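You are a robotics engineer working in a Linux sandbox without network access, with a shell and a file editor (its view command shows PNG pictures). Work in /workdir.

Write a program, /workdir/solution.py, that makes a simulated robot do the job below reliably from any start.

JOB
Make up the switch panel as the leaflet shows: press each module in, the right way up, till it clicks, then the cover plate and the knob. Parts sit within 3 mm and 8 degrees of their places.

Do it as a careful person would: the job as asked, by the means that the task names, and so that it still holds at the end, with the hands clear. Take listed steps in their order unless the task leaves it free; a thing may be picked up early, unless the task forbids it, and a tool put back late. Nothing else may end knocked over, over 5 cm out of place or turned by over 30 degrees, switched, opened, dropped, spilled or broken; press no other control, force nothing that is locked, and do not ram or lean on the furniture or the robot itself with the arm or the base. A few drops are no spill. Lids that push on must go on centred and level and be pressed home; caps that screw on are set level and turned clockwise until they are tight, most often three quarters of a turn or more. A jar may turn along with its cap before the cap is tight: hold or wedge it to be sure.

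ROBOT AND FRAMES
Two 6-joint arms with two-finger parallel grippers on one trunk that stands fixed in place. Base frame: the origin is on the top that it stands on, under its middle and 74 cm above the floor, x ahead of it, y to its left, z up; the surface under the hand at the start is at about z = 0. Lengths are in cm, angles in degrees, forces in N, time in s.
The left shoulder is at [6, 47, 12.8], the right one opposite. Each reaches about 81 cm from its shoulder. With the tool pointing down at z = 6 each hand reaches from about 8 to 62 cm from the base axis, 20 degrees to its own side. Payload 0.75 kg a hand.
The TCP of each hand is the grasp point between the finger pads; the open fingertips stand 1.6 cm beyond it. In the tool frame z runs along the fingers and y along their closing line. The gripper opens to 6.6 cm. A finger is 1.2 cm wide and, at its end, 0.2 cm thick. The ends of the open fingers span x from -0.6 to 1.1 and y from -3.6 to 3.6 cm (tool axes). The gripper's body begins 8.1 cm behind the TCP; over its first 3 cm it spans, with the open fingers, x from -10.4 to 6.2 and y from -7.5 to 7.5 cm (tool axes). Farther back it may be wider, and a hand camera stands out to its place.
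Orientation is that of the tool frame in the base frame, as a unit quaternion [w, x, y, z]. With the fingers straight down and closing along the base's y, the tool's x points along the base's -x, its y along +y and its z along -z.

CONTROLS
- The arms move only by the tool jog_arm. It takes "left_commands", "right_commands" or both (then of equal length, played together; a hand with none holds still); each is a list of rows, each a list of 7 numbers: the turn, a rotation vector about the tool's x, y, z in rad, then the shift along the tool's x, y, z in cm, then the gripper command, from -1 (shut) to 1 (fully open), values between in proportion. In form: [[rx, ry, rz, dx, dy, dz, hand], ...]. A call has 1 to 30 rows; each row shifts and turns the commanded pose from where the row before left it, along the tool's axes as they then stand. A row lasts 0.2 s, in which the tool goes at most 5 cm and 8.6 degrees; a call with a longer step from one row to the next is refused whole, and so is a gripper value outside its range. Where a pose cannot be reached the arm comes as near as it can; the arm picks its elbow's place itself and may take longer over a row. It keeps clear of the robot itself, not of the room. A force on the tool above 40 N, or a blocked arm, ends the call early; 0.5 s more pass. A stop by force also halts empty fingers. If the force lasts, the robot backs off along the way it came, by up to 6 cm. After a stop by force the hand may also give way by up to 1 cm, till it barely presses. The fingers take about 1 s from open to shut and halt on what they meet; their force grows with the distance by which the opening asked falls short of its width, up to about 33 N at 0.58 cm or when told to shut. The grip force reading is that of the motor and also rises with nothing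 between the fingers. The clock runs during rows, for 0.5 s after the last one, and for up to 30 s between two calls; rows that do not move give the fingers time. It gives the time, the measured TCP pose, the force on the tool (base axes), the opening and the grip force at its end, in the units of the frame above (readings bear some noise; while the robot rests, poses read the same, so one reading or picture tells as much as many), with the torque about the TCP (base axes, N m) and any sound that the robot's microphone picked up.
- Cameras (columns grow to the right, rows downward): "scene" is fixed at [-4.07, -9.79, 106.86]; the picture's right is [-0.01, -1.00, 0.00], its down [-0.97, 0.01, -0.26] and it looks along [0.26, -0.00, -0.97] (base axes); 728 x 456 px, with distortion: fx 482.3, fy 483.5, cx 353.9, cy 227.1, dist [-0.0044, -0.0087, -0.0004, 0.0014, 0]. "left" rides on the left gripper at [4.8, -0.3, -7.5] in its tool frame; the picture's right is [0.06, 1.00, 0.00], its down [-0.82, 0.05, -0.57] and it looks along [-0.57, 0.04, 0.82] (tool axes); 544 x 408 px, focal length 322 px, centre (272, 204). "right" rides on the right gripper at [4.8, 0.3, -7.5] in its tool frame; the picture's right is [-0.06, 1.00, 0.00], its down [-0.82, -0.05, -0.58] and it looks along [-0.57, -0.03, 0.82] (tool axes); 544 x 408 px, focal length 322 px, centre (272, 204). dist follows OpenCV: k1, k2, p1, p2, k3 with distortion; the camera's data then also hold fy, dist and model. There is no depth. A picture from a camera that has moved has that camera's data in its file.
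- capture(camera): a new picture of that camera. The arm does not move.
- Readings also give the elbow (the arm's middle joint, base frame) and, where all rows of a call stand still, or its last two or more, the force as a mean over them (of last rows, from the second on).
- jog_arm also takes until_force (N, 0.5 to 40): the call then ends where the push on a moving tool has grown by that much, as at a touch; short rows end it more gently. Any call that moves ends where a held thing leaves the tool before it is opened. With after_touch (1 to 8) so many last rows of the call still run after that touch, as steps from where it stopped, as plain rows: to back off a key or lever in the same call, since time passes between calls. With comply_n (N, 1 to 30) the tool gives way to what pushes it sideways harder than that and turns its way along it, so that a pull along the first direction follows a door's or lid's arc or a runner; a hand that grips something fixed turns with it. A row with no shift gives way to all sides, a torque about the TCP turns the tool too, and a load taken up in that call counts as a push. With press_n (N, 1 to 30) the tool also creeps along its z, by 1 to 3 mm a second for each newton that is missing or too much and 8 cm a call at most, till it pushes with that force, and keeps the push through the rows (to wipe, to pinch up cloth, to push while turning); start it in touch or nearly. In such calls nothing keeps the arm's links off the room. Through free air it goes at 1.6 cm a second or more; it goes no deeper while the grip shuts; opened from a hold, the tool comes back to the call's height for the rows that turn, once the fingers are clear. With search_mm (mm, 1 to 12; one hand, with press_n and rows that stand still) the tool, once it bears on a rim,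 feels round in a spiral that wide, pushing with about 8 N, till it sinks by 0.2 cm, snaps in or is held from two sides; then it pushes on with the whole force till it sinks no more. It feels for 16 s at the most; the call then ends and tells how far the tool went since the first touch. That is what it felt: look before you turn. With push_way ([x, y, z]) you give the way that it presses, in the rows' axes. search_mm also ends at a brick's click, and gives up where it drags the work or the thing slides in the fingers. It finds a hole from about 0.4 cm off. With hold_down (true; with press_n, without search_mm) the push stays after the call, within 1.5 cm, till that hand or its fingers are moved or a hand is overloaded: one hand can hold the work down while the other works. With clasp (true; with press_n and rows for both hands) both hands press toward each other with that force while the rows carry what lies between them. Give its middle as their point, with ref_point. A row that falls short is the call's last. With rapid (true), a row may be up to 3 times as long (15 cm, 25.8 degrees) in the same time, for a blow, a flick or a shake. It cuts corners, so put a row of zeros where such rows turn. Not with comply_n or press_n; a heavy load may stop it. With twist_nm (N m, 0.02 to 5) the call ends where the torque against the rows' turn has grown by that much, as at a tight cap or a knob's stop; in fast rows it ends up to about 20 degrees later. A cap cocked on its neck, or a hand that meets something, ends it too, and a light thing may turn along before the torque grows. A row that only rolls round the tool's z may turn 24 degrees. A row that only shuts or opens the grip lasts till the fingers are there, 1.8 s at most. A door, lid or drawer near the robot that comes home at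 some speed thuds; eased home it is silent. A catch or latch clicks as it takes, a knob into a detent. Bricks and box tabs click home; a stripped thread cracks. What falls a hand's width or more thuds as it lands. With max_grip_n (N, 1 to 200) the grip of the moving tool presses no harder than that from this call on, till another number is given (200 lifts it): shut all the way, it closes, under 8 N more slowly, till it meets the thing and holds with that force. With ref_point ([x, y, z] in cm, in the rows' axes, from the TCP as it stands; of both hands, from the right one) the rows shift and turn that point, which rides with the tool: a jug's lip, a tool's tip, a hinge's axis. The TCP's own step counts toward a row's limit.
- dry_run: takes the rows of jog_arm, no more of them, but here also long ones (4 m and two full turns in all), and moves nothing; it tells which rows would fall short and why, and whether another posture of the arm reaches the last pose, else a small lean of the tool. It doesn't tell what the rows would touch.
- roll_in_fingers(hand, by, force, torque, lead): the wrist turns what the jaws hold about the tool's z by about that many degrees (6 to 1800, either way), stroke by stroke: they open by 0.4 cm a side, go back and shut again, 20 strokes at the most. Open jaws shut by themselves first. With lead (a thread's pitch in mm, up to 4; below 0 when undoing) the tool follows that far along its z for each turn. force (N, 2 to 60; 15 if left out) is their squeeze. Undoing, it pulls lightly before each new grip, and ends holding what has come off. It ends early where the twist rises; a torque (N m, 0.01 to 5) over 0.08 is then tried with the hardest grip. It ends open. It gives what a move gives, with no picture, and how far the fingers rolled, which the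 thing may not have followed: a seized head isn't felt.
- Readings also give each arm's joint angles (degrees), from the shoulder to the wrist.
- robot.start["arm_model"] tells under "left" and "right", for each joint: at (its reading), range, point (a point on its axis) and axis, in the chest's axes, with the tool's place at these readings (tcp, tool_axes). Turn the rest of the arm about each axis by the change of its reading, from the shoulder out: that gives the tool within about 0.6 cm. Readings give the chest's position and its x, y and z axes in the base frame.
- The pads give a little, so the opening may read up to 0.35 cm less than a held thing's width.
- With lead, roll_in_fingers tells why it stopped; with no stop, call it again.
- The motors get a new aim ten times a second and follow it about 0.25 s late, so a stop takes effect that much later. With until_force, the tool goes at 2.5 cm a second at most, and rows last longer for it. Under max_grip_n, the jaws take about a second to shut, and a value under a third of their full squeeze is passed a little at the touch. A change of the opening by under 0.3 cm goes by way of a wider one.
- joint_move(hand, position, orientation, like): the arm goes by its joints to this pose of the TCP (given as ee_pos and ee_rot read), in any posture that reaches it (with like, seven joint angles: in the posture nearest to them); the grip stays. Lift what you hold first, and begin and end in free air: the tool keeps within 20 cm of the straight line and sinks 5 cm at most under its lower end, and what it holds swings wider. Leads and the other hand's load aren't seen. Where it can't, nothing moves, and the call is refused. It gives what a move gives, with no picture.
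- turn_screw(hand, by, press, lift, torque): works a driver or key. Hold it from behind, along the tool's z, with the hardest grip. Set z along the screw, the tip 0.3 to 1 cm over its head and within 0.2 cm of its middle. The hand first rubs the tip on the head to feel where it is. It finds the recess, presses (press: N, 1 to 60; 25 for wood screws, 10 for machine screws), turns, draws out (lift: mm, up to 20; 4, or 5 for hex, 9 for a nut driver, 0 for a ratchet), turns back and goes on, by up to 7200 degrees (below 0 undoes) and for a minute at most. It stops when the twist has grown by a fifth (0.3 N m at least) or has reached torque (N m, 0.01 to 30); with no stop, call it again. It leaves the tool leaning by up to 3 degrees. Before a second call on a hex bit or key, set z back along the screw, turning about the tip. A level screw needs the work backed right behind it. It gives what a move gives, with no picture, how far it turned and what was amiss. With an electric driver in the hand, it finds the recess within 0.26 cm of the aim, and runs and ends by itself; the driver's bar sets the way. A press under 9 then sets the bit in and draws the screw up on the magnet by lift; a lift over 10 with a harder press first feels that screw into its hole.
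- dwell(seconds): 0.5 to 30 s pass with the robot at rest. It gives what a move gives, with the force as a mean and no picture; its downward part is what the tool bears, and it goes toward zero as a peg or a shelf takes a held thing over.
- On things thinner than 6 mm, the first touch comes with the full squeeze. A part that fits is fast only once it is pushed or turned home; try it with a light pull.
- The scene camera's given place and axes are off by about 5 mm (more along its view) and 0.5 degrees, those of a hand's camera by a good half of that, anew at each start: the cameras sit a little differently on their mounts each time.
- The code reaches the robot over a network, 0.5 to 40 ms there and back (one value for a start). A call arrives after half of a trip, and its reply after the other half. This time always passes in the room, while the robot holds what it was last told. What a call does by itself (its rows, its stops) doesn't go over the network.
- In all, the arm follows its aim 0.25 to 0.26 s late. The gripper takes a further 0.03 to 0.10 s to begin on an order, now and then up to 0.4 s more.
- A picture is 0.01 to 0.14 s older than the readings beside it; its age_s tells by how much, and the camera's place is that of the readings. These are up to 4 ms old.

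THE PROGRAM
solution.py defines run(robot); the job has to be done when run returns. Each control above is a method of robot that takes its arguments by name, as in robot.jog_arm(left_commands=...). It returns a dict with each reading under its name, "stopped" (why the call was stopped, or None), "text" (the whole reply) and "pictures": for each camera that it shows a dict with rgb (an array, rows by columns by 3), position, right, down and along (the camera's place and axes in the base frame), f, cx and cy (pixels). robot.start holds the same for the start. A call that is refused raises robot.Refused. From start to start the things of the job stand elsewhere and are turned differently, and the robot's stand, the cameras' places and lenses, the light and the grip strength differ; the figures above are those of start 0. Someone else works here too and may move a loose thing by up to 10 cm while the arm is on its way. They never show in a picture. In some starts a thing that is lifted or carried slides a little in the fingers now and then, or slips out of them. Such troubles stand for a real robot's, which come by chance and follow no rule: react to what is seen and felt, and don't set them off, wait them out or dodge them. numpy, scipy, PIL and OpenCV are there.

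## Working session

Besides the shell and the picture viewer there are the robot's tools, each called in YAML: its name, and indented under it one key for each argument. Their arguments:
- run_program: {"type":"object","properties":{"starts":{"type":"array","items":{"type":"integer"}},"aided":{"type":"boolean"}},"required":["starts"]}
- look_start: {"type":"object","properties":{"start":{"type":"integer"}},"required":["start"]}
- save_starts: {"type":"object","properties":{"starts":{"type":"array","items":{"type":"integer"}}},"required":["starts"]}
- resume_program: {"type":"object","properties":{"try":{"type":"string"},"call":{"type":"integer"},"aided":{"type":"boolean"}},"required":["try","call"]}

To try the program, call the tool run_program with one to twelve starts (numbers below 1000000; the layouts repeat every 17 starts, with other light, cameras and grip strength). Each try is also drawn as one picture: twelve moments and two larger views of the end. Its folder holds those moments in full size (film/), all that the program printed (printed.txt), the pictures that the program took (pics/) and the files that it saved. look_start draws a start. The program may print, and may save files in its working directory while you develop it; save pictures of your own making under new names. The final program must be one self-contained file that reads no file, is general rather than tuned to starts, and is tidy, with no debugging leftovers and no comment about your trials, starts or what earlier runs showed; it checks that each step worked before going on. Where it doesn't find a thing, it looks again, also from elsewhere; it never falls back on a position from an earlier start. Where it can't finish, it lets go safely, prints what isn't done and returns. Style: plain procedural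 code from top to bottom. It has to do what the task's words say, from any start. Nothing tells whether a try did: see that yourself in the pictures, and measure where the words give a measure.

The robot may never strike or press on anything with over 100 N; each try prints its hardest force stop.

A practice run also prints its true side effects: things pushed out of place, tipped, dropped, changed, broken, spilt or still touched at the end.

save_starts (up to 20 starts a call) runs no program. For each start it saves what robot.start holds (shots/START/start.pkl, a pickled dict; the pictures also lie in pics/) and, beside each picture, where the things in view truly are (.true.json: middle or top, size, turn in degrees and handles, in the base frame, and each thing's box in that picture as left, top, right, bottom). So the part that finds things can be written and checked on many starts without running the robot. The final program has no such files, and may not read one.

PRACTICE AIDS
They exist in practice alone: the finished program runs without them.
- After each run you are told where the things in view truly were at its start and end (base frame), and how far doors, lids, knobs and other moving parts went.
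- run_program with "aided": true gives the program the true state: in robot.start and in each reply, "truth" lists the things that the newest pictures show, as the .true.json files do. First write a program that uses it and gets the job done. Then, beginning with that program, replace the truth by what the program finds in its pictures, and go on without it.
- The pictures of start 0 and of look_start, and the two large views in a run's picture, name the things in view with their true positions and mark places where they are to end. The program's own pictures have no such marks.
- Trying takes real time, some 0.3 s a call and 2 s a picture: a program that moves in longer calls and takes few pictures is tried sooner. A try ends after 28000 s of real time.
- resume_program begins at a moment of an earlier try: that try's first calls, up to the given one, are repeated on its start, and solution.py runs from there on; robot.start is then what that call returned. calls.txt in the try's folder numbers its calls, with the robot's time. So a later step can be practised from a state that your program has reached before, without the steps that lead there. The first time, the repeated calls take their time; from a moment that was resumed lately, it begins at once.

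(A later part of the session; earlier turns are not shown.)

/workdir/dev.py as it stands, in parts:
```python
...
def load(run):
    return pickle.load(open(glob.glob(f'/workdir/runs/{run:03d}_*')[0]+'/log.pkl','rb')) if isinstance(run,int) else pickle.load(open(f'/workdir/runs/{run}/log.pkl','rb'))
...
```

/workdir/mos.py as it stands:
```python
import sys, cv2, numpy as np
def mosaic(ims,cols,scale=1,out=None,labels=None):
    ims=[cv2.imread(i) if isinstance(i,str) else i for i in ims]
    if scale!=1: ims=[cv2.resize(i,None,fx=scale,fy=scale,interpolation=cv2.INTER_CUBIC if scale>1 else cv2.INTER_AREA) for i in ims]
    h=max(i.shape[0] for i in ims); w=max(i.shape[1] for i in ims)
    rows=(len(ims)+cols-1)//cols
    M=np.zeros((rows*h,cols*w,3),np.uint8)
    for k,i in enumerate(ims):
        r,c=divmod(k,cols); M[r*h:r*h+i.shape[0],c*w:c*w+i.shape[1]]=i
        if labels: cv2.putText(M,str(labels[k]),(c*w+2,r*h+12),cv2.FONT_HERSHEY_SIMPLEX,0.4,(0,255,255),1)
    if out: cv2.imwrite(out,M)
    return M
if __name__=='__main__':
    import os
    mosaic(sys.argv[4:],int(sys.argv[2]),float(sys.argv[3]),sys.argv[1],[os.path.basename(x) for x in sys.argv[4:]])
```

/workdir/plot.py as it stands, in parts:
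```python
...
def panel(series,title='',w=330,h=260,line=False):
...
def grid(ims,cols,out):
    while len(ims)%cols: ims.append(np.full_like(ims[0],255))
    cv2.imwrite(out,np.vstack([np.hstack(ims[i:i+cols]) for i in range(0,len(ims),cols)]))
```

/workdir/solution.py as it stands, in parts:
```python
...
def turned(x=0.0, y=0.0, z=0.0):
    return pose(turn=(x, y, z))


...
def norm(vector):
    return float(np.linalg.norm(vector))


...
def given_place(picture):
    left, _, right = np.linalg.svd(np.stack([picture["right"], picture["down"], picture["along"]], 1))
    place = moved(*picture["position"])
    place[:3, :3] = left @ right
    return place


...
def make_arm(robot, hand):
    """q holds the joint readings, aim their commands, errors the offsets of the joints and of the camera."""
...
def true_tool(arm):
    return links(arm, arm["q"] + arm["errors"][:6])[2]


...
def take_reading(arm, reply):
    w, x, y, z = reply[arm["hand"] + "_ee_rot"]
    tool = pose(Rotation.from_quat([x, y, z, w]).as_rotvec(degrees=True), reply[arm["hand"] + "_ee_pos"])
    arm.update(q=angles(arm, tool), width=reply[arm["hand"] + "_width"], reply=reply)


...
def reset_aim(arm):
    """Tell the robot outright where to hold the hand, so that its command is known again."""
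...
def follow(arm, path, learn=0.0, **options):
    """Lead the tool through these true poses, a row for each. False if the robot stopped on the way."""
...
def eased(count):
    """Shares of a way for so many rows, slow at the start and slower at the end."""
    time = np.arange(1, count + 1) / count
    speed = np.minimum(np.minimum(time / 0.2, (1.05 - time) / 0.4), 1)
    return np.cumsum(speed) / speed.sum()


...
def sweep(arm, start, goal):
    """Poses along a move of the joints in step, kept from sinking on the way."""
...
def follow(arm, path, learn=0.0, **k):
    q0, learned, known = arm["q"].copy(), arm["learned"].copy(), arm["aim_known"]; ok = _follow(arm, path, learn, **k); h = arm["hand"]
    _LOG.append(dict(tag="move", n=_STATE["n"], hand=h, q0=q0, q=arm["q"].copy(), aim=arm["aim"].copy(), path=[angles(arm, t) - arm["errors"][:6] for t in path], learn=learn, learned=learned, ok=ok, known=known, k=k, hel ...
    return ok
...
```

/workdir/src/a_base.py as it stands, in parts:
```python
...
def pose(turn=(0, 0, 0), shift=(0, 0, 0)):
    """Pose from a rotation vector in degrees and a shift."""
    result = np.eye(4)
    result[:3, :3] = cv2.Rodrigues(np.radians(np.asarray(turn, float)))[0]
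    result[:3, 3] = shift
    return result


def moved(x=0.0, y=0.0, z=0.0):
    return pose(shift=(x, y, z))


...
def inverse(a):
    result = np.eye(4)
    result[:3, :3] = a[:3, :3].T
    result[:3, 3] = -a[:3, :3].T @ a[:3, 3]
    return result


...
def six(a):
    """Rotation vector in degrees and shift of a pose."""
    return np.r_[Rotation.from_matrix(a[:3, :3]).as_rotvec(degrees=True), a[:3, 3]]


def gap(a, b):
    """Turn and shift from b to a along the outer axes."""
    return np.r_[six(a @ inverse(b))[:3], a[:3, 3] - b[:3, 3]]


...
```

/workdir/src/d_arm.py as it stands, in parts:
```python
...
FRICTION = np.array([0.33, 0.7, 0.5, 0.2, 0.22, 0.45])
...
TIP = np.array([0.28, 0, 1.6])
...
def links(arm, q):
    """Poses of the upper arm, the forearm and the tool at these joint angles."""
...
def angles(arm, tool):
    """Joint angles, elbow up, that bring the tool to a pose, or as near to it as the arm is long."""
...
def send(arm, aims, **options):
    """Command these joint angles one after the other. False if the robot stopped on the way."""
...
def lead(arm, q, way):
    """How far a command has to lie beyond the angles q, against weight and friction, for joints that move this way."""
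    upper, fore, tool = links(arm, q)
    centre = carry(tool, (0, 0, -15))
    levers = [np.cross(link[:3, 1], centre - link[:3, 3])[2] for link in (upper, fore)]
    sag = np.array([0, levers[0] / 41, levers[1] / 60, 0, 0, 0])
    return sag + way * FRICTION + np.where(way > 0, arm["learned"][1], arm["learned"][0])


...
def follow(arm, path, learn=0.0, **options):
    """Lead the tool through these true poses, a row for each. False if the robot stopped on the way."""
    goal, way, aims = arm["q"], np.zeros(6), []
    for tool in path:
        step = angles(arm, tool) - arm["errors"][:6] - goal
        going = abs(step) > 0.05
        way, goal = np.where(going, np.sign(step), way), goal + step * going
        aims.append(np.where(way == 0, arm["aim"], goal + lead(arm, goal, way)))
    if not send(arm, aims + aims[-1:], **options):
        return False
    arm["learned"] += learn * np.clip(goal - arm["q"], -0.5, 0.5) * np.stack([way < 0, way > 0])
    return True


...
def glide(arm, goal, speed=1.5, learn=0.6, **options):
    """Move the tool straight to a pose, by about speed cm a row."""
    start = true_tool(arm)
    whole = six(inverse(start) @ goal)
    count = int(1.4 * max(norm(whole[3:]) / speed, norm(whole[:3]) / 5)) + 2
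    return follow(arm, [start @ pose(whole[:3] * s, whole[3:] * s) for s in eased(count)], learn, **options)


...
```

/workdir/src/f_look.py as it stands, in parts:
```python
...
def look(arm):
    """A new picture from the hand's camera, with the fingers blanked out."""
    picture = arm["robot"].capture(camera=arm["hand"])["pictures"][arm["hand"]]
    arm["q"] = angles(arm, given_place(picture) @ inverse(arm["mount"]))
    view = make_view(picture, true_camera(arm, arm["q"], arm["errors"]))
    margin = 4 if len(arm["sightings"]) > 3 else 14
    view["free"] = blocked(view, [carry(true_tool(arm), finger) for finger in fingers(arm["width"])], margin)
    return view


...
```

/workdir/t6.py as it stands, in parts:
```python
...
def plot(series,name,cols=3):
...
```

View /workdir/start0/pics/000_scene.png

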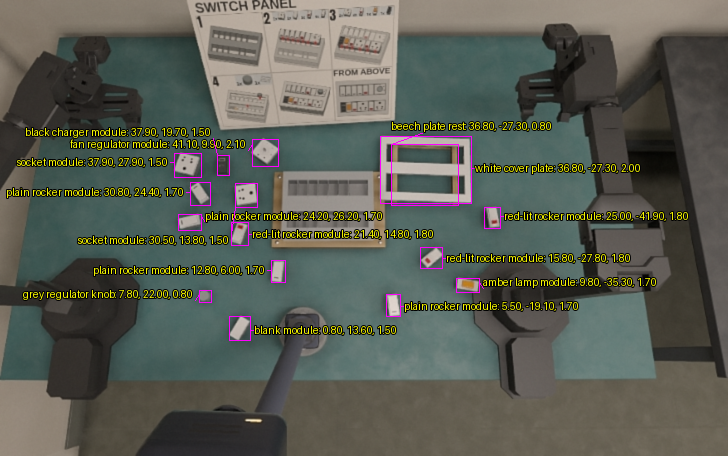

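View /workdir/v/a.png

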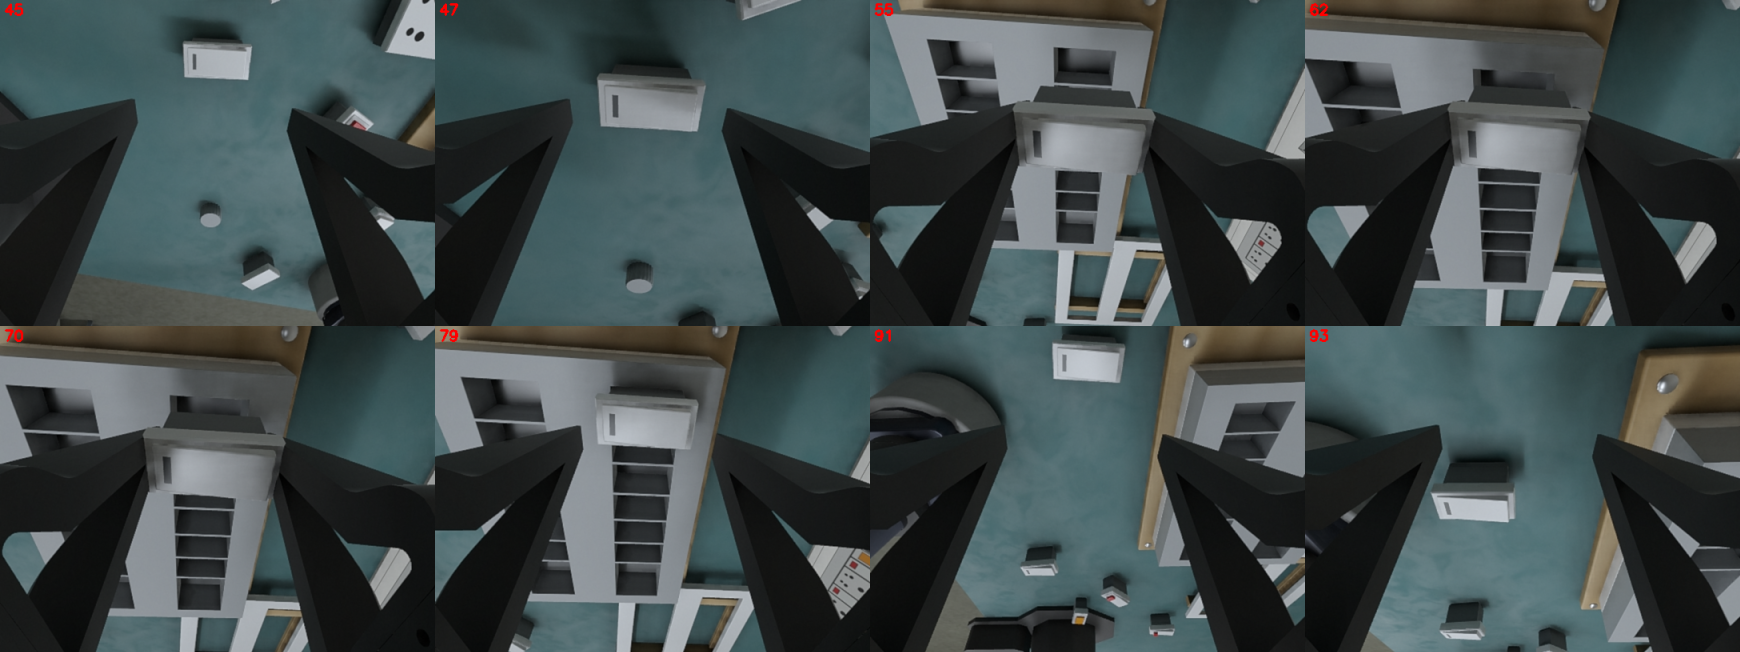

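```bash
cd /workdir && cat > t19.py <<'E'
exec(open('dev.py').read())
L=load(8)
last={}
for e in L:
    if e['tag']=='move': last[e['hand']]=e
    elif e['hand'] and e['n']<100:
        a=[a for a in pickle.loads(e['arms']) if a['hand']==e['hand']][0]
        print(e['n'],e['hand'],a['q']-last[e['hand']]['q'], six(inverse(links(a,last[e['hand']]['q'])[2])@links(a,a['q'])[2]))
s=pickle.load(open('shots/0/start.pkl','rb'))
print({k:v for k,v in s.items() if k not in('pictures','text','arm_model','truth')})
print(s['arm_model']['left'])
E
python3 t19.py
```

```text
10 left [ 0.09  0.19 -0.38 -0.21 -0.09  0.08] [-0.03  0.26  0.16  0.09  0.13  0.03]
12 left [ 0.11  0.47 -0.65 -0.21  0.29  0.  ] [0.19 0.09 0.05 0.08 0.15 0.05]
15 left [-0.11  0.28 -0.17 -0.02  0.07 -0.26] [ 0.02  0.1   0.12 -0.01  0.15  0.06]
17 left [-0.1   0.32 -0.45 -0.1   0.24 -0.07] [-0.08  0.1   0.01 -0.04  0.16  0.01]
19 left [-0.12  0.02 -0.06 -0.01  0.01 -0.28] [-0.05  0.02  0.17 -0.03  0.08  0.03]
22 left [ 0.12 -0.02  0.06 -0.07 -0.27 -0.01] [0.17 0.06 0.11 0.06 0.01 0.05]
24 left [-0.06  0.07  0.15  0.14 -0.34 -0.27] [0.03 0.15 0.14 0.01 0.06 0.08]
28 right [-0.11  0.25 -0.07  0.06 -0.32 -0.25] [ 0.07  0.22 -0.08  0.15 -0.02  0.11]
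30 right [-0.17  0.15 -0.11 -0.2  -0.22 -0.08] [-0.03  0.24 -0.02  0.17  0.02  0.11]
32 right [-0.03  0.27 -0.4  -0.25  0.03 -0.18] [-0.01  0.27 -0.13  0.17 -0.05  0.01]
34 right [-0.04  0.17 -0.04 -0.05  0.02 -0.2 ] [-0.01  0.13 -0.12  0.02 -0.07  0.06]
36 right [-0.11  0.05  0.07 -0.11 -0.04  0.05] [ 0.13  0.03  0.02  0.01 -0.06  0.08]
38 right [ 0.01  0.08 -0.12  0.04 -0.03 -0.06] [-0.08  0.02 -0.06  0.01  0.08  0.01]
40 right [-0.07  0.02 -0.    0.12 -0.1  -0.02] [0.01 0.14 0.01 0.01 0.04 0.04]
45 left [ 0.23  0.29 -0.24 -0.25 -0.16  0.25] [0.03 0.27 0.06 0.07 0.17 0.02]
47 left [ 0.2   0.29 -0.3  -0.29 -0.15  0.33] [-0.01  0.29  0.03  0.09  0.19  0.01]
55 left [-0.08  0.37 -0.57 -0.11  0.24 -0.17] [-0.07  0.09  0.09 -0.06  0.16  0.03]
62 left [-0.09  0.36 -0.59 -0.09  0.32 -0.23] [-0.03  0.12  0.17 -0.05  0.16  0.01]
65 left [-0.12  0.34 -0.56 -0.03  0.23 -0.09] [-0.02  0.02 -0.03 -0.06  0.18  0.  ]
70 left [-0.03  0.41 -0.63 -0.15  0.27 -0.15] [-0.1   0.12  0.14 -0.09  0.15  0.04]
79 left [-0.09  0.37 -0.63 -0.05  0.34 -0.11] [-0.    0.09  0.03 -0.06  0.15  0.  ]
91 left [-0.17  0.25 -0.25 -0.09  0.14 -0.2 ] [-0.05  0.16  0.07 -0.02  0.17  0.05]
93 left [-0.14  0.26 -0.34 -0.15  0.22 -0.15] [-0.08  0.18  0.11 -0.04  0.16  0.03]
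96 left [-0.17  0.22 -0.27 -0.07  0.13 -0.21] [-0.05  0.09  0.07 -0.04  0.17  0.02]
98 left [-0.18  0.24 -0.3  -0.11  0.18 -0.17] [-0.06  0.14  0.06 -0.04  0.18  0.03]
{'stopped': None, 'time_s': 0.0, 'left_ee_pos': [36.81, 34.11, 23.57], 'left_ee_rot': [-0.009, 0.002, 1.0, 0.004], 'left_force': [0.0, -0.5, -0.2], 'left_moment': [-0.02, 0.01, 0.0], 'left_width': 6.59, 'left_grip_force': 0.1, 'left_joint angles': [22.8, -4.1, 0.0, 93.4, -0.1, 91.9, 22.6], 'left_elbow': [9.5, 45.5, 43.21], 'right_ee_pos': [39.5, -47.0, 22.81], 'right_ee_rot': [-0.011, 0.001, 1.0, -0.001], 'right_force': [-0.7, 0.3, -0.3], 'right_moment': [0.03, -0.01, -0.01], 'right_width': 6.59, 'right_grip_force': 0.1, 'right_joint angles': [0.1, -3.9, 0.0, 94.6, -0.1, 90.5, 0.1], 'right_elbow': [9.9, -47.0, 43.1], 'chest position': [-0.01, 0.02, 12.82], 'chest axes': [[1.0, 0.0, 0.0], [0.0, 1.0, 0.0], [0.0, 0.0, 1.0]]}
{'at': [22.77, -4.11, 0.0, 93.4, -0.06, 91.88, 22.56], 'range': [[-175.0, 175.0], [-104.0, 70.0], [0.0, 0.0], [2.0, 178.0], [-175.0, 175.0], [-105.0, 126.0], [-175.0, 175.0]], 'point': [[6.0, 47.0, -4.8], [6.0, 47.0, 0.0], [6.0, 47.0, 0.0], [9.5, 45.53, 30.35], [27.94, 37.79, 30.6], [37.16, 33.92, 30.73], [36.96, 34.02, 20.25]], 'axis': [[0.0, 0.0, -1.0], [0.387, 0.9221, 0.0], [0.0, 0.0, 0.0], [0.387, 0.9221, 0.0], [-0.922, 0.387, -0.0124], [0.387, 0.9221, 0.0011], [0.0184, -0.0089, 0.9998]], 'slides': [False, False, False, False, False, False, False], 'tcp': [36.8, 34.1, 10.76], 'tool_axes': [[-0.9998, 0.0026, 0.0176], [0.0028, 1.0, 0.0089], [-0.0176, 0.0089, -0.9998]]}
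```

```bash
cd /workdir && ls runs/008*/ runs/008*/pics | head -40; cat runs/008*/pics/$(ls runs/008*/pics | grep json | sed -n 20p); head -c 1500 runs/008*/calls.txt; cat shots/0/pics/000_left.json
```

```text
runs/008_start0/:
calls.txt
film
film.png
log.pkl
pics
printed.txt
solution.py
trace.txt

runs/008_start0/pics:
000_left.json
000_left.png
000_right.json
000_right.png
000_scene.json
000_scene.png
008_scene.json
008_scene.png
012_left.json
012_left.png
015_left.json
015_left.png
019_left.json
019_left.png
021_left.json
021_left.png
024_left.json
024_left.png
028_left.json
028_left.png
030_left.json
030_left.png
036_right.json
036_right.png
039_right.json
039_right.png
041_right.json
041_right.png
044_right.json
{"position": [28.78, 27.71, 20.72], "right": [0.2708, -0.9623, -0.0242], "down": [-0.7656, -0.2306, 0.6007], "along": [-0.5836, -0.1442, -0.7992], "f": 322.2, "cx": 272.0, "cy": 204.0, "age_s": 0.039}1 0.8 s joint_move
2 2.3 s jog_arm
3 4.0 s jog_arm
4 4.7 s joint_move
5 6.4 s jog_arm
6 7.5 s jog_arm
7 7.6 s capture
8 15.9 s jog_arm
9 17.2 s jog_arm
10 17.2 s capture
11 21.2 s jog_arm
12 21.2 s capture
13 28.0 s jog_arm
14 29.1 s jog_arm
15 29.2 s capture
16 31.4 s jog_arm
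17 31.4 s capture
18 35.0 s jog_arm
19 35.0 s capture
20 41.8 s jog_arm
21 42.5 s jog_arm
22 42.5 s capture
23 46.4 s jog_arm
24 46.4 s capture
25 51.8 s jog_arm
26 58.5 s jog_arm
27 60.0 s jog_arm
28 60.0 s capture
29 64.3 s jog_arm
30 64.3 s capture
31 69.0 s jog_arm
32 69.1 s capture
33 74.3 s jog_arm
34 74.3 s capture
35 78.3 s jog_arm
36 78.3 s capture
37 83.9 s jog_arm
38 83.9 s capture
39 87.8 s jog_arm
40 87.8 s capture
41 93.8 s jog_arm
42 93.8 s capture
43 104.2 s jog_arm
44 107.1 s jog_arm
45 107.1 s capture
46 109.7 s jog_arm
47 109.7 s capture
48 110.7 s jog_arm
49 111.6 s jog_arm
50 112.5 s jog_arm
51 114.4 s jog_arm
52 116.0 s jog_arm
53 118.4 s jog_arm
54 122.1 s jog_arm
55 122.1 s capture
56 124.1 s jog_arm
57 125.0 s jog_arm
58 126.0 s jog_arm
59 126.9 s jog_arm
60 127.8 s jog_arm
61 128.7 s jog_arm
62 128.7 s capture
63 129.7 s jog_arm
64 130.6 s jog_arm
65 130.6 s capture
66 131.6 s jog_arm
67 132.5 s jog_arm
68 133.4 s jog_arm
69 134.3 s jog_arm
70 134.3 s capture
71 135.3 s jog_arm
72 136.2 s jog_arm
73 137.2 s jog_arm
74 138.1 s jog_arm
75 139.0 s jog_arm
76 141.3 s jog_arm
77 142.7 s jog_arm
78 144.4 s jog_arm
79 144.4 s capture
80 145.8 s jog_arm
81 147.5 s jog_arm
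82 148.4 s jo{"position": [32.23, 33.65, 31.07], "right": [-0.0575, 0.9983, 0.01], "down": [0.826, 0.042, 0.562], "along": [0.5607, 0.0406, -0.8271], "f": 322.2, "cx": 272.0, "cy": 204.0, "age_s": 0.049}
```

```bash
cd /workdir && cat > t19.py <<'E'
exec(open('dev.py').read())
L=load(8)
last={}; D={'left':[],'right':[]}; A={}
for e in L:
    if e['tag']=='move': last[e['hand']]=e
    elif e['hand']:
        a=[a for a in pickle.loads(e['arms']) if a['hand']==e['hand']][0]; A[e['hand']]=a
        D[e['hand']].append((last[e['hand']]['q'],links(a,a['q'])[2]@a['mount']))
s=pickle.load(open('shots/0/start.pkl','rb'))
np.set_printoptions(precision=3)
for h in D:
    a=A[h]; print(h,six(a['mount']), links(a,np.array(s['arm_model'][h]['at'])[[0,1,3,4,5,6]])[2][:3,3], s[h+'_ee_pos'])
    W=np.array([0.1,0.1,0.1,1,1,1])
    for name,f in (('mount',lambda q,v:links(a,q)[2]),('base',lambda q,v:pose(v[:3],v[3:6])@links(a,q)[2]),('shift',lambda q,v:moved(*v[3:6])@links(a,q)[2]),('joint',lambda q,v:links(a,q+v[:6])[2])):
        res=lambda v:np.concatenate([gap(f(q,v)@a['mount']@pose(v[6:9],v[9:]),c)*W for q,c in D[h]]+[v*1e-3])
        r=least_squares(res,np.zeros(12)); print(name,r.x,(r.fun[:-12].reshape(-1,6)/W).std(0))
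E
python3 t19.py
```

```text
left [-28.195 -26.512  83.528   4.734  -0.384  -7.459] [36.827 34.083 23.529] [36.81, 34.11, 23.57]
mount [ 0.     0.     0.     0.     0.     0.     0.132 -0.014  0.093  0.155  0.028  0.042] [0.056 0.057 0.054 0.033 0.029 0.017]
base [ 0.019 -0.022  0.016  0.057 -0.08  -0.074  0.116 -0.034  0.094  0.111  0.025 -0.047] [0.05  0.055 0.052 0.012 0.016 0.013]
shift [ 0.     0.     0.     0.046 -0.08  -0.061  0.132 -0.014  0.093  0.112  0.025 -0.045] [0.056 0.057 0.054 0.012 0.016 0.013]
joint [ 0.002  0.106 -0.127 -0.073 -0.042 -0.03   0.151 -0.028  0.008  0.123  0.009  0.002] [0.061 0.045 0.047 0.016 0.022 0.017]
right [-26.981 -28.643  90.206   4.706   0.3    -7.565] [ 39.544 -46.986  22.758] [39.5, -47.0, 22.81]
mount [ 0.     0.     0.     0.     0.     0.     0.148  0.013 -0.057 -0.018 -0.076  0.006] [0.037 0.046 0.055 0.015 0.01  0.021]
base [ 0.078 -0.011 -0.02   0.096  0.062  0.005  0.152  0.032 -0.076 -0.02  -0.061 -0.014] [0.044 0.045 0.053 0.011 0.01  0.011]
shift [ 0.     0.     0.     0.088  0.021 -0.009  0.148  0.013 -0.057 -0.013 -0.059 -0.016] [0.037 0.046 0.055 0.01  0.011 0.019]
joint [-0.099  0.014 -0.073  0.045 -0.066 -0.075  0.141  0.04  -0.063 -0.025 -0.086  0.024] [0.06  0.085 0.076 0.014 0.013 0.03 ]
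```

```bash
cd /workdir && cat > x1.py <<'E'

import pickle
def run(robot):
    arms=[make_arm(robot,h) for h in ('left','right')]; LOG=[]
    def go(tag,aims):
        rows={}
        for a,seq in zip(arms,aims):
            last=links(a,a['aim'])[2]; R=[]
            for aim in seq:
                t=links(a,aim)[2]; s=six(inverse(last)@t); last=t; R.append([*np.radians(s[:3]).tolist(),*s[3:].tolist(),1.0])
            rows[a['hand']+'_commands']=R; a['aim']=np.array(seq[-1])
        r=robot.jog_arm(**rows)
        for a in arms: take_reading(a,r)
        LOG.append((tag,r['time_s'],[a['aim'].copy() for a in arms],[a['q'].copy() for a in arms],[r[a['hand']+'_joint angles'] for a in arms]))
    for a in arms:
        reset_aim(a); goal=pose((0,180,0),(30,-17*a['side'],14))
        follow(a,sweep(a,true_tool(a),goal))
    base=[a['aim'].copy() for a in arms]
    # staircases: left one joint at a time, right all at once
    for j in (1,2,0,4):
        for d,n in ((1,22),(-1,26),(1,6)):
            for k in range(n):
                go(('stair',j),[[arms[0]['aim']+d*0.13*np.eye(6)[j]],[arms[1]['aim']+d*0.13*np.array([1,1,-1,.6,.6,.8])]])
    rng=np.random.default_rng(0)
    # dither to random aims
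    for k in range(24):
        c=[b+rng.uniform(-1,1,6) for b in base]
        amp=np.array([.6,1.3,1.1,.5,.5,.8]); n=(6,10)[k%2]
        go(('dither',n),[[x+amp*(1-0.75*i/n)*(-1)**i*np.array([1,1,-1,1,1,1]) for i in range(n)]+[x] for x in c])
    # slow and quick ramps of 4 degrees
    for n in (12,12,12,12,5,5,5,5,2,2,2,2):
        d=np.array([1,1,-1,1,1,1])*(3+rng.uniform(-1,1,6))*(1 if len(LOG)%4<2 else -1)
        go(('ramp',n),[[a['aim']+d*s for s in eased(n)]+[a['aim']+d] for a in arms])
        go(('rest',n),[[a['aim']]*10 for a in arms])
    pickle.dump(LOG,open('log.pkl','wb'))
E
cat src/[a-e]_*.py x1.py > solution.py
```

```text
(no output)
```

run_program:
  starts: [0,1]

```text
start 0: the program ran to its end; ended at 274 s after 268 calls; force stops 0; side effects: none; picture: runs/009_start0/film.png
truly, at the start (base frame, cm): plain rocker module middle [12.8, 6.0, 1.7], turned -96.0 degrees; plain rocker module middle [5.5, -19.1, 1.7], turned -83.0 degrees; plain rocker module middle [24.2, 26.2, 1.7], turned -166.0 degrees; plain rocker module middle [30.8, 24.4, 1.7], turned 125.0 degrees; red-lit rocker module middle [15.8, -27.8, 1.8], turned -141.0 degrees; blank module middle [0.8, 13.6, 1.5], turned 61.0 degrees; fan regulator module middle [41.1, 9.9, 2.1], turned 144.0 degrees; black charger module middle [37.9, 19.7, 1.5], turned -89.0 degrees; amber lamp module middle [9.8, -35.3, 1.7], turned -10.0 degrees; red-lit rocker module middle [21.4, 14.8, 1.8], turned 73.0 degrees; socket module middle [30.5, 13.8, 1.5], turned -171.0 degrees; red-lit rocker module middle [25.0, -41.9, 1.8], turned -85.0 degrees; socket module middle [37.9, 27.9, 1.5], turned 76.0 degrees; grey regulator knob middle [7.8, 22.0, 0.8], turned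 -98.0 degrees; white cover plate middle [36.8, -27.3, 2.0], turned -92.0 degrees; beech plate rest middle [36.8, -27.3, 0.8], turned -92.0 degrees
truly, at the end (base frame, cm): plain rocker module middle [12.8, 6.0, 1.7], turned -96.0 degrees; plain rocker module middle [5.5, -19.1, 1.7], turned -83.0 degrees; plain rocker module middle [24.2, 26.2, 1.7], turned -166.0 degrees; red-lit rocker module middle [15.8, -27.8, 1.8], turned -141.0 degrees; blank module middle [0.8, 13.6, 1.5], turned 61.0 degrees; fan regulator module middle [41.1, 9.9, 2.1], turned 144.0 degrees; black charger module middle [37.9, 19.7, 1.5], turned -89.0 degrees; amber lamp module middle [9.8, -35.3, 1.7], turned -10.0 degrees; red-lit rocker module middle [21.4, 14.8, 1.8], turned 73.0 degrees; socket module middle [30.5, 13.8, 1.5], turned -171.0 degrees; red-lit rocker module middle [25.0, -41.9, 1.8], turned -85.0 degrees; socket module middle [37.9, 27.9, 1.5], turned 76.0 degrees; grey regulator knob middle [7.8, 22.0, 0.8], turned -98.0 degrees; white cover plate middle [36.8, -27.3, 2.0], turned -92.0 degrees; beech plate rest middle [36.8, -27.3, 0.8], turned -92.0 degrees; leaflet middle [58.4, 0.9, 13.3], turned -87.0 degrees

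start 1: the program ran to its end; ended at 275 s after 268 calls; force stops 0; side effects: none; picture: runs/009_start1/film.png
truly, at the start (base frame, cm): plain rocker module middle [23.6, 8.8, 1.7], turned -90.0 degrees; plain rocker module middle [16.1, -32.9, 1.7], turned -180.0 degrees; plain rocker module middle [36.9, 31.0, 1.7], turned -165.0 degrees; plain rocker module middle [43.6, 20.3, 1.7], turned -51.0 degrees; red-lit rocker module middle [9.7, -20.4, 1.8], turned 165.0 degrees; blank module middle [23.3, 22.6, 1.5], turned 127.0 degrees; fan regulator module middle [45.0, 1.0, 2.1], turned 88.0 degrees; black charger module middle [33.4, 23.2, 1.5], turned -29.0 degrees; amber lamp module middle [10.5, -32.6, 1.7], turned 9.0 degrees; red-lit rocker module middle [10.1, 9.3, 1.8], turned -94.0 degrees; socket module middle [30.3, 12.9, 1.5], turned -73.0 degrees; red-lit rocker module middle [38.9, -50.3, 1.8], turned 134.0 degrees; socket module middle [44.0, 13.0, 1.5], turned 119.0 degrees; grey regulator knob middle [20.6, 34.3, 0.8], turned 5.0 degrees; white cover plate middle [38.7, -27.8, 2.0], turned -83.0 degrees; leaflet middle [60.5, -3.1, 13.3], turned -86.0 degrees
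truly, at the end (base frame, cm): plain rocker module middle [23.6, 8.8, 1.7], turned -90.0 degrees; plain rocker module middle [16.1, -32.9, 1.7], turned -180.0 degrees; plain rocker module middle [36.9, 31.0, 1.7], turned -165.0 degrees; plain rocker module middle [43.6, 20.3, 1.7], turned -51.0 degrees; red-lit rocker module middle [9.7, -20.4, 1.8], turned 165.0 degrees; blank module middle [23.3, 22.6, 1.5], turned 127.0 degrees; fan regulator module middle [45.0, 1.0, 2.1], turned 88.0 degrees; black charger module middle [33.4, 23.2, 1.5], turned -29.0 degrees; amber lamp module middle [10.5, -32.6, 1.7], turned 9.0 degrees; red-lit rocker module middle [10.1, 9.3, 1.8], turned -94.0 degrees; socket module middle [30.3, 12.9, 1.5], turned -73.0 degrees; red-lit rocker module middle [38.9, -50.3, 1.8], turned 134.0 degrees; socket module middle [44.0, 13.0, 1.5], turned 119.0 degrees; grey regulator knob middle [20.6, 34.3, 0.8], turned 5.0 degrees; white cover plate middle [38.7, -27.8, 2.0], turned -83.0 degrees; beech plate rest middle [38.7, -27.8, 0.8], turned -83.0 degrees
```

```bash
cd /workdir && cat > t20.py <<'E'
exec(open('dev.py').read()); import plot
L=load('009_start0'); P=[]
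for j in (1,2,0,4):
    E=[e for e in L if e[0]==('stair',j)]
    for k in (0,1):
        a=np.array([e[2][k][j] for e in E]); q=np.array([e[3][k][j] for e in E]); r=np.array([e[4][k][[0,1,3,4,5,6][j]] for e in E]); x=np.arange(len(a))
        P.append(plot.panel([(x,a-a[0]),(x,q-a[0]),(x,r-a[0])],f'joint {j} arm {k}',line=True))
plot.grid(P,4,'v/a.png')
for run in ('009_start0','009_start1'):
  L=load(run)
  for k in (0,1):
    for n in (6,10):
        d=np.array([e[2][k]-e[3][k] for e in L if e[0]==('dither',n)]); print(k,n,d.mean(0),d.std(0))
L=load('009_start0')
prev=None
for e in L:
    if e[0][0] in('ramp','rest'): print(e[0],np.sign(e[2][0]-prev[2][0])[:3],e[2][0]-e[3][0],e[2][1]-e[3][1])
    prev=e
E
python3 t20.py; ls -la --time-style=full-iso runs/009*/log.pkl runs/009*/solution.py
```

```text
0 6 [-0.09 -0.93 -0.64  0.    0.16 -0.09] [0.06 0.19 0.15 0.07 0.18 0.14]
0 10 [-0.08 -0.95 -0.64  0.02  0.11 -0.07] [0.1  0.08 0.07 0.04 0.16 0.14]
1 6 [ 0.03 -1.01 -0.51 -0.   -0.02  0.12] [0.11 0.07 0.16 0.1  0.14 0.1 ]
1 10 [-0.04 -0.97 -0.46 -0.   -0.1  -0.01] [0.12 0.15 0.1  0.12 0.12 0.11]
0 6 [-0.06 -0.9  -0.58  0.1   0.08 -0.13] [0.09 0.14 0.22 0.06 0.18 0.11]
0 10 [-0.02 -0.93 -0.56  0.1  -0.01 -0.08] [0.09 0.14 0.14 0.1  0.14 0.1 ]
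1 6 [-0.   -0.95 -0.55  0.01 -0.04  0.02] [0.09 0.15 0.21 0.11 0.16 0.11]
1 10 [ 0.   -0.85 -0.6  -0.03  0.02  0.08] [0.09 0.15 0.18 0.1  0.18 0.15]
('ramp', 12) [ 1.  1. -1.] [ 0.38 -0.16 -1.23 -0.02  0.36  0.58] [ 0.33 -0.11 -1.34  0.14  0.58  0.09]
('rest', 12) [0. 0. 0.] [ 0.39 -0.16 -1.18 -0.09  0.39  0.61] [ 0.25 -0.15 -1.26  0.24  0.61 -0.01]
('ramp', 12) [-1. -1.  1.] [-0.21 -1.36 -0.3  -0.31  0.19 -0.35] [-0.15 -1.75  0.16 -0.48 -0.24 -0.09]
('rest', 12) [0. 0. 0.] [-0.19 -1.3  -0.37 -0.31  0.21 -0.34] [-0.11 -1.69  0.08 -0.48 -0.22 -0.05]
('ramp', 12) [ 1.  1. -1.] [ 0.38 -0.3  -1.15 -0.07  0.38  0.58] [ 0.35 -0.24 -1.18  0.08  0.34  0.33]
('rest', 12) [0. 0. 0.] [ 0.39 -0.3  -1.11 -0.14  0.43  0.61] [ 0.32 -0.29 -1.05  0.08  0.26  0.31]
('ramp', 12) [-1. -1.  1.] [-0.17 -1.19 -0.38 -0.18  0.06 -0.36] [-0.37 -1.82  0.36 -0.26 -0.35 -0.27]
('rest', 12) [0. 0. 0.] [-0.19 -1.11 -0.58 -0.09  0.25 -0.4 ] [-0.38 -1.81  0.34 -0.19 -0.44 -0.3 ]
('ramp', 5) [ 1.  1. -1.] [ 0.27 -0.29 -1.06  0.13  0.12  0.08] [ 0.29 -0.47 -0.82 -0.   -0.16  0.06]
('rest', 5) [0. 0. 0.] [ 0.2  -0.31 -0.99  0.22  0.13 -0.02] [ 0.27 -0.53 -0.7  -0.   -0.22  0.04]
('ramp', 5) [-1. -1.  1.] [-0.24 -1.42 -0.2  -0.31  0.   -0.29] [-0.46 -1.54  0.1  -0.19 -0.34 -0.5 ]
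('rest', 5) [0. 0. 0.] [-0.2  -1.36 -0.26 -0.31  0.   -0.25] [-0.43 -1.49  0.01 -0.19 -0.3  -0.47]
('ramp', 5) [ 1.  1. -1.] [ 0.15 -0.26 -1.08  0.27  0.04 -0.04] [ 0.4  -0.42 -0.88 -0.14  0.01  0.14]
('rest', 5) [0. 0. 0.] [ 0.11 -0.22 -1.07  0.3   0.15 -0.08] [ 0.38 -0.48 -0.75 -0.14 -0.07  0.12]
('ramp', 5) [-1. -1.  1.] [-0.19 -1.52 -0.06 -0.16 -0.27 -0.08] [-0.01 -1.9   0.36 -0.53 -0.4   0.36]
('rest', 5) [0. 0. 0.] [-0.19 -1.47 -0.09 -0.16 -0.27 -0.08] [ 0.03 -1.85  0.29 -0.53 -0.38  0.4 ]
('ramp', 2) [ 1.  1. -1.] [ 0.36 -0.12 -1.34  0.06  0.55  0.42] [ 0.33 -0.34 -1.2   0.15  0.3   0.29]
('rest', 2) [0. 0. 0.] [ 0.26 -0.37 -0.91  0.12  0.28  0.4 ] [ 0.32 -0.4  -1.06  0.15  0.22  0.28]
('ramp', 2) [-1. -1.  1.] [-0.36 -1.53  0.14 -0.15 -0.26 -0.53] [-0.29 -1.47 -0.04 -0.23 -0.03  0.07]
('rest', 2) [0. 0. 0.] [-0.34 -1.49  0.08 -0.15 -0.24 -0.5 ] [-0.27 -1.43 -0.1  -0.23 -0.01 -0.02]
('ramp', 2) [ 1.  1. -1.] [ 0.18 -0.58 -0.67  0.11  0.04  0.43] [ 0.43 -0.2  -1.2   0.02  0.13  0.53]
('rest', 2) [0. 0. 0.] [ 0.19 -0.57 -0.62  0.04  0.07  0.46] [ 0.4  -0.27 -1.05  0.02  0.05  0.6 ]
('ramp', 2) [-1. -1.  1.] [-0.4  -1.57 -0.06 -0.22 -0.1  -0.23] [-0.2  -1.38 -0.09 -0.37 -0.05 -0.06]
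('rest', 2) [0. 0. 0.] [-0.38 -1.52 -0.11 -0.22 -0.1  -0.32] [-0.21 -1.47 -0.02 -0.13 -0.15 -0.03]
-rw-r--r-- 1 agent agent 125953 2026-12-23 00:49:11.953876786 +0000 runs/009_start0/log.pkl
-rw-r--r-- 1 agent agent  40203 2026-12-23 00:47:14.348417053 +0000 runs/009_start0/solution.py
-rw-r--r-- 1 agent agent 125953 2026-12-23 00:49:12.401325109 +0000 runs/009_start1/log.pkl
-rw-r--r-- 1 agent agent  40203 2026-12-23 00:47:13.909425559 +0000 runs/009_start1/solution.py
```

View /workdir/v/a.png

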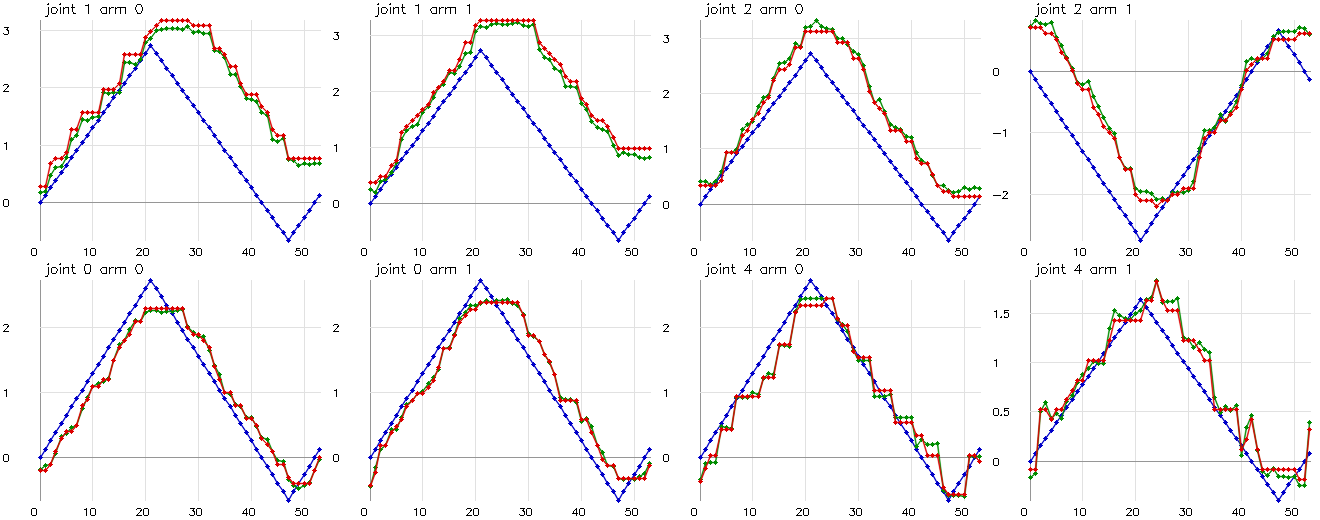

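```bash
cd /workdir && python3 - <<'E'
import re
s=open('src/d_arm.py').read()
s=s.replace('''    return sag + way * FRICTION + np.where(way > 0, arm["learned"][1], arm["learned"][0])''','''    return sag + way * FRICTION + (arm["learned"] * [1 - way, 1 + way]).sum(0) / 2''')
s=s.replace('''aims.append(np.where(way == 0, arm["aim"], goal + lead(arm, goal, way)))''','''aims.append(goal + lead(arm, goal, way))''')
open('src/d_arm.py','w').write(s)
s=open('src/f_look.py').read()
s=s.replace('''    arm["q"] = angles(arm, given_place(picture) @ inverse(arm["mount"]))\n''','')
open('src/f_look.py','w').write(s)
E
cat > x1.py <<'E'

import pickle
SCATTER=np.array([0.1,0.15,0.15,0.09,0.15,0.12])
def settle2(arm,goal,mode,point=TIP,tolerance=(0.9,0.9,0.5,0.045,0.045,0.2)):
    def misses(q): return gap(links(arm,q+arm['errors'][:6])[2]@moved(*point),goal@moved(*point))/tolerance
    extra=np.zeros(6); H=[]
    for attempt in range(15):
        q=arm['q']; miss=misses(q); H.append(miss*tolerance)
        if max(abs(miss))<1: break
        slopes=np.stack([(misses(q+s)-miss)*10 for s in np.eye(6)*0.1],1); opts=[]
        for used in list(itertools.product((0,1),repeat=6))[1:]:
            part=slopes*used; step=-np.linalg.pinv(part)@miss*used
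            opts.append((norm(miss+part@step)**2+np.sum((part*SCATTER)**2),step))
        step=min(opts,key=lambda o:o[0])[1]; way=np.sign(step); g=q+step
        if mode=='direct':
            extra=np.where(extra*way>0,extra,0)
            send(arm,[g+lead(arm,g,way)+extra]*2)
            stuck=abs(arm['q']-q)<0.07
            extra=(extra+0.1*way)*stuck
        elif mode=='dither':
            c=g+lead(arm,g,0*way)+extra; amp=np.array([.6,1.3,1.1,.5,.55,.8])*way
            send(arm,[c+amp*k for k in (1,-0.88,0.76,-0.64,0.52,-0.4,0)])
            extra+=0.4*(g-arm['q'])*abs(way)
        else:
            c=g+lead(arm,g,way)+extra*way
            send(arm,[q+lead(arm,q,-way)-0.45*way,c-0.2*way,c,c])
            extra+=0.4*(g-arm['q'])*way
    return H
def run(robot):
    arms=[make_arm(robot,h) for h in ('left','right')]; LOG=[]; rng=np.random.default_rng(0)
    for a in arms:
        reset_aim(a); base=pose((0,180,0),(30,-12*a['side'],13))
        follow(a,sweep(a,true_tool(a),base))
        for k in range(24):
            goal=moved(*rng.uniform(-2,2,3)*(1,1,.5))@base@turned(z=rng.uniform(-10,10))
            glide(a,goal,learn=0.3); mode=('direct','dither','back')[k%3]
            H=settle2(a,goal,mode)
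            # lower by the shoulder alone
            before=true_tool(a); q=a['q'].copy(); g=q+np.eye(6)[1]*2
            follow(a,[links(a,q+(g-q)*s)[2] for s in eased(5)])
            LOG.append((mode,H,a['q']-g,gap(true_tool(a),links(a,g)[2])))
        follow(a,sweep(a,true_tool(a),pose((0,180,0),(30,-40*a['side'],22))))
    pickle.dump(LOG,open('log.pkl','wb'))
E
cat src/[a-e]_*.py x1.py > solution.py
```

```text
(no output)
```

run_program:
  starts: [2,3]

```text
start 2: the program ran to its end; ended at 413 s after 293 calls; force stops 0; side effects: none; picture: runs/010_start2/film.png
truly, at the start (base frame, cm): plain rocker module middle [29.6, 11.6, 1.7], turned 100.0 degrees; plain rocker module middle [18.3, -29.1, 1.7], turned -2.0 degrees; plain rocker module middle [43.1, 30.2, 1.7], turned -61.0 degrees; plain rocker module middle [47.2, 22.4, 1.7], turned 64.0 degrees; red-lit rocker module middle [15.5, -18.9, 1.8], turned 93.0 degrees; blank module middle [28.8, 29.1, 1.5], turned 110.0 degrees; fan regulator module middle [39.3, 19.7, 2.1], turned -145.0 degrees; black charger module middle [20.7, 21.0, 1.5], turned -106.0 degrees; amber lamp module middle [7.0, -31.3, 1.7], turned -104.0 degrees; red-lit rocker module middle [8.9, 12.7, 1.8], turned -169.0 degrees; socket module middle [38.8, 11.6, 1.5], turned -101.0 degrees; red-lit rocker module middle [22.6, -41.3, 1.8], turned -69.0 degrees; socket module middle [56.6, 22.8, 1.5], turned 129.0 degrees; grey regulator knob middle [29.1, 21.2, 0.8], turned 100.0 degrees; white cover plate middle [36.2, -33.1, 2.0], turned -100.0 degrees; beech plate rest middle [36.2, -33.1, 0.8], turned -100.0 degrees
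truly, at the end (base frame, cm): plain rocker module middle [29.6, 11.6, 1.7], turned 100.0 degrees; plain rocker module middle [18.3, -29.1, 1.7], turned -2.0 degrees; plain rocker module middle [43.1, 30.2, 1.7], turned -61.0 degrees; plain rocker module middle [47.2, 22.4, 1.7], turned 64.0 degrees; red-lit rocker module middle [15.5, -18.9, 1.8], turned 93.0 degrees; blank module middle [28.8, 29.1, 1.5], turned 110.0 degrees; fan regulator module middle [39.3, 19.7, 2.1], turned -145.0 degrees; black charger module middle [20.7, 21.0, 1.5], turned -106.0 degrees; amber lamp module middle [7.0, -31.3, 1.7], turned -104.0 degrees; red-lit rocker module middle [8.9, 12.7, 1.8], turned -169.0 degrees; socket module middle [38.8, 11.6, 1.5], turned -101.0 degrees; red-lit rocker module middle [22.6, -41.3, 1.8], turned -69.0 degrees; socket module middle [56.6, 22.8, 1.5], turned 129.0 degrees; grey regulator knob middle [29.1, 21.2, 0.8], turned 100.0 degrees; white cover plate middle [36.2, -33.1, 2.0], turned -100.0 degrees; beech plate rest middle [36.2, -33.1, 0.8], turned -100.0 degrees

start 3: the program ran to its end; ended at 380 s after 259 calls; force stops 0; side effects: none; picture: runs/010_start3/film.png
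truly, at the start (base frame, cm): plain rocker module middle [11.7, 18.4, 1.7], turned 100.0 degrees; plain rocker module middle [14.6, -16.4, 1.7], turned 141.0 degrees; plain rocker module middle [32.0, 43.6, 1.7], turned -99.0 degrees; plain rocker module middle [40.0, 30.2, 1.7], turned -90.0 degrees; red-lit rocker module middle [12.6, -4.6, 1.8], turned 33.0 degrees; blank module middle [24.0, 37.0, 1.5], turned 117.0 degrees; fan regulator module middle [43.7, 22.0, 2.1], turned -87.0 degrees; black charger module middle [29.9, 30.4, 1.5], turned -96.0 degrees; amber lamp module middle [16.5, -24.9, 1.7], turned -40.0 degrees; red-lit rocker module middle [17.2, 25.0, 1.8], turned -159.0 degrees; socket module middle [36.5, 23.1, 1.5], turned -87.0 degrees; red-lit rocker module middle [15.5, -31.8, 1.8], turned 44.0 degrees; socket module middle [41.1, 39.6, 1.5], turned -136.0 degrees; grey regulator knob middle [17.6, 32.3, 0.8], turned -48.0 degrees; white cover plate middle [35.1, -25.9, 2.0], turned -100.0 degrees; beech plate rest middle [35.1, -25.9, 0.8], turned -100.0 degrees
truly, at the end (base frame, cm): plain rocker module middle [11.7, 18.4, 1.7], turned 100.0 degrees; plain rocker module middle [14.6, -16.4, 1.7], turned 141.0 degrees; plain rocker module middle [32.0, 43.6, 1.7], turned -99.0 degrees; plain rocker module middle [40.0, 30.2, 1.7], turned -90.0 degrees; red-lit rocker module middle [12.6, -4.6, 1.8], turned 33.0 degrees; blank module middle [24.0, 37.0, 1.5], turned 117.0 degrees; fan regulator module middle [43.7, 22.0, 2.1], turned -87.0 degrees; black charger module middle [29.9, 30.4, 1.5], turned -96.0 degrees; amber lamp module middle [16.5, -24.9, 1.7], turned -40.0 degrees; red-lit rocker module middle [17.2, 25.0, 1.8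], turned -159.0 degrees; socket module middle [36.5, 23.1, 1.5], turned -87.0 degrees; red-lit rocker module middle [15.5, -31.8, 1.8], turned 44.0 degrees; socket module middle [41.1, 39.6, 1.5], turned -136.0 degrees; grey regulator knob middle [17.6, 32.3, 0.8], turned -48.0 degrees; white cover plate middle [35.1, -25.9, 2.0], turned -100.0 degrees; beech plate rest middle [35.1, -25.9, 0.8], turned -100.0 degrees
```

```bash
cd /workdir && cat > t20.py <<'E'
exec(open('dev.py').read())
L=sum([pickle.load(open(f,'rb')) for f in sorted(glob.glob('runs/010*/log.pkl'))],[])
print('first',np.array([e[1][0] for e in L]).std(0))
for m in ('direct','dither','back'):
    n=[len(e[1])-1 for e in L if e[0]==m]; print(m,np.mean(n),sorted(n))
    print('  after lowering',np.array([e[2] for e in L if e[0]==m]).std(0),np.array([e[3] for e in L if e[0]==m]).std(0))
E
python3 t20.py
```

```text
first [0.18 0.15 0.16 0.07 0.07 0.08]
direct 4.84375 [0, 0, 0, 0, 0, 0, 0, 1, 1, 1, 2, 2, 3, 3, 3, 4, 4, 4, 4, 5, 5, 6, 6, 6, 6, 10, 11, 13, 13, 14, 14, 14]
  after lowering [0.04 0.13 0.07 0.09 0.14 0.07] [0.28 0.13 0.06 0.03 0.07 0.09]
dither 1.96875 [0, 0, 0, 0, 0, 1, 1, 1, 1, 1, 1, 1, 1, 1, 1, 2, 2, 2, 2, 2, 3, 3, 3, 3, 3, 3, 3, 4, 4, 4, 4, 6]
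  after lowering [0.04 0.14 0.11 0.07 0.17 0.09] [0.3  0.16 0.08 0.04 0.06 0.09]
back 3.875 [0, 0, 0, 0, 0, 0, 0, 0, 0, 1, 1, 1, 1, 1, 2, 2, 3, 3, 3, 3, 3, 4, 5, 5, 5, 7, 8, 12, 12, 14, 14, 14]
  after lowering [0.04 0.14 0.09 0.07 0.15 0.07] [0.32 0.14 0.06 0.03 0.07 0.09]
```

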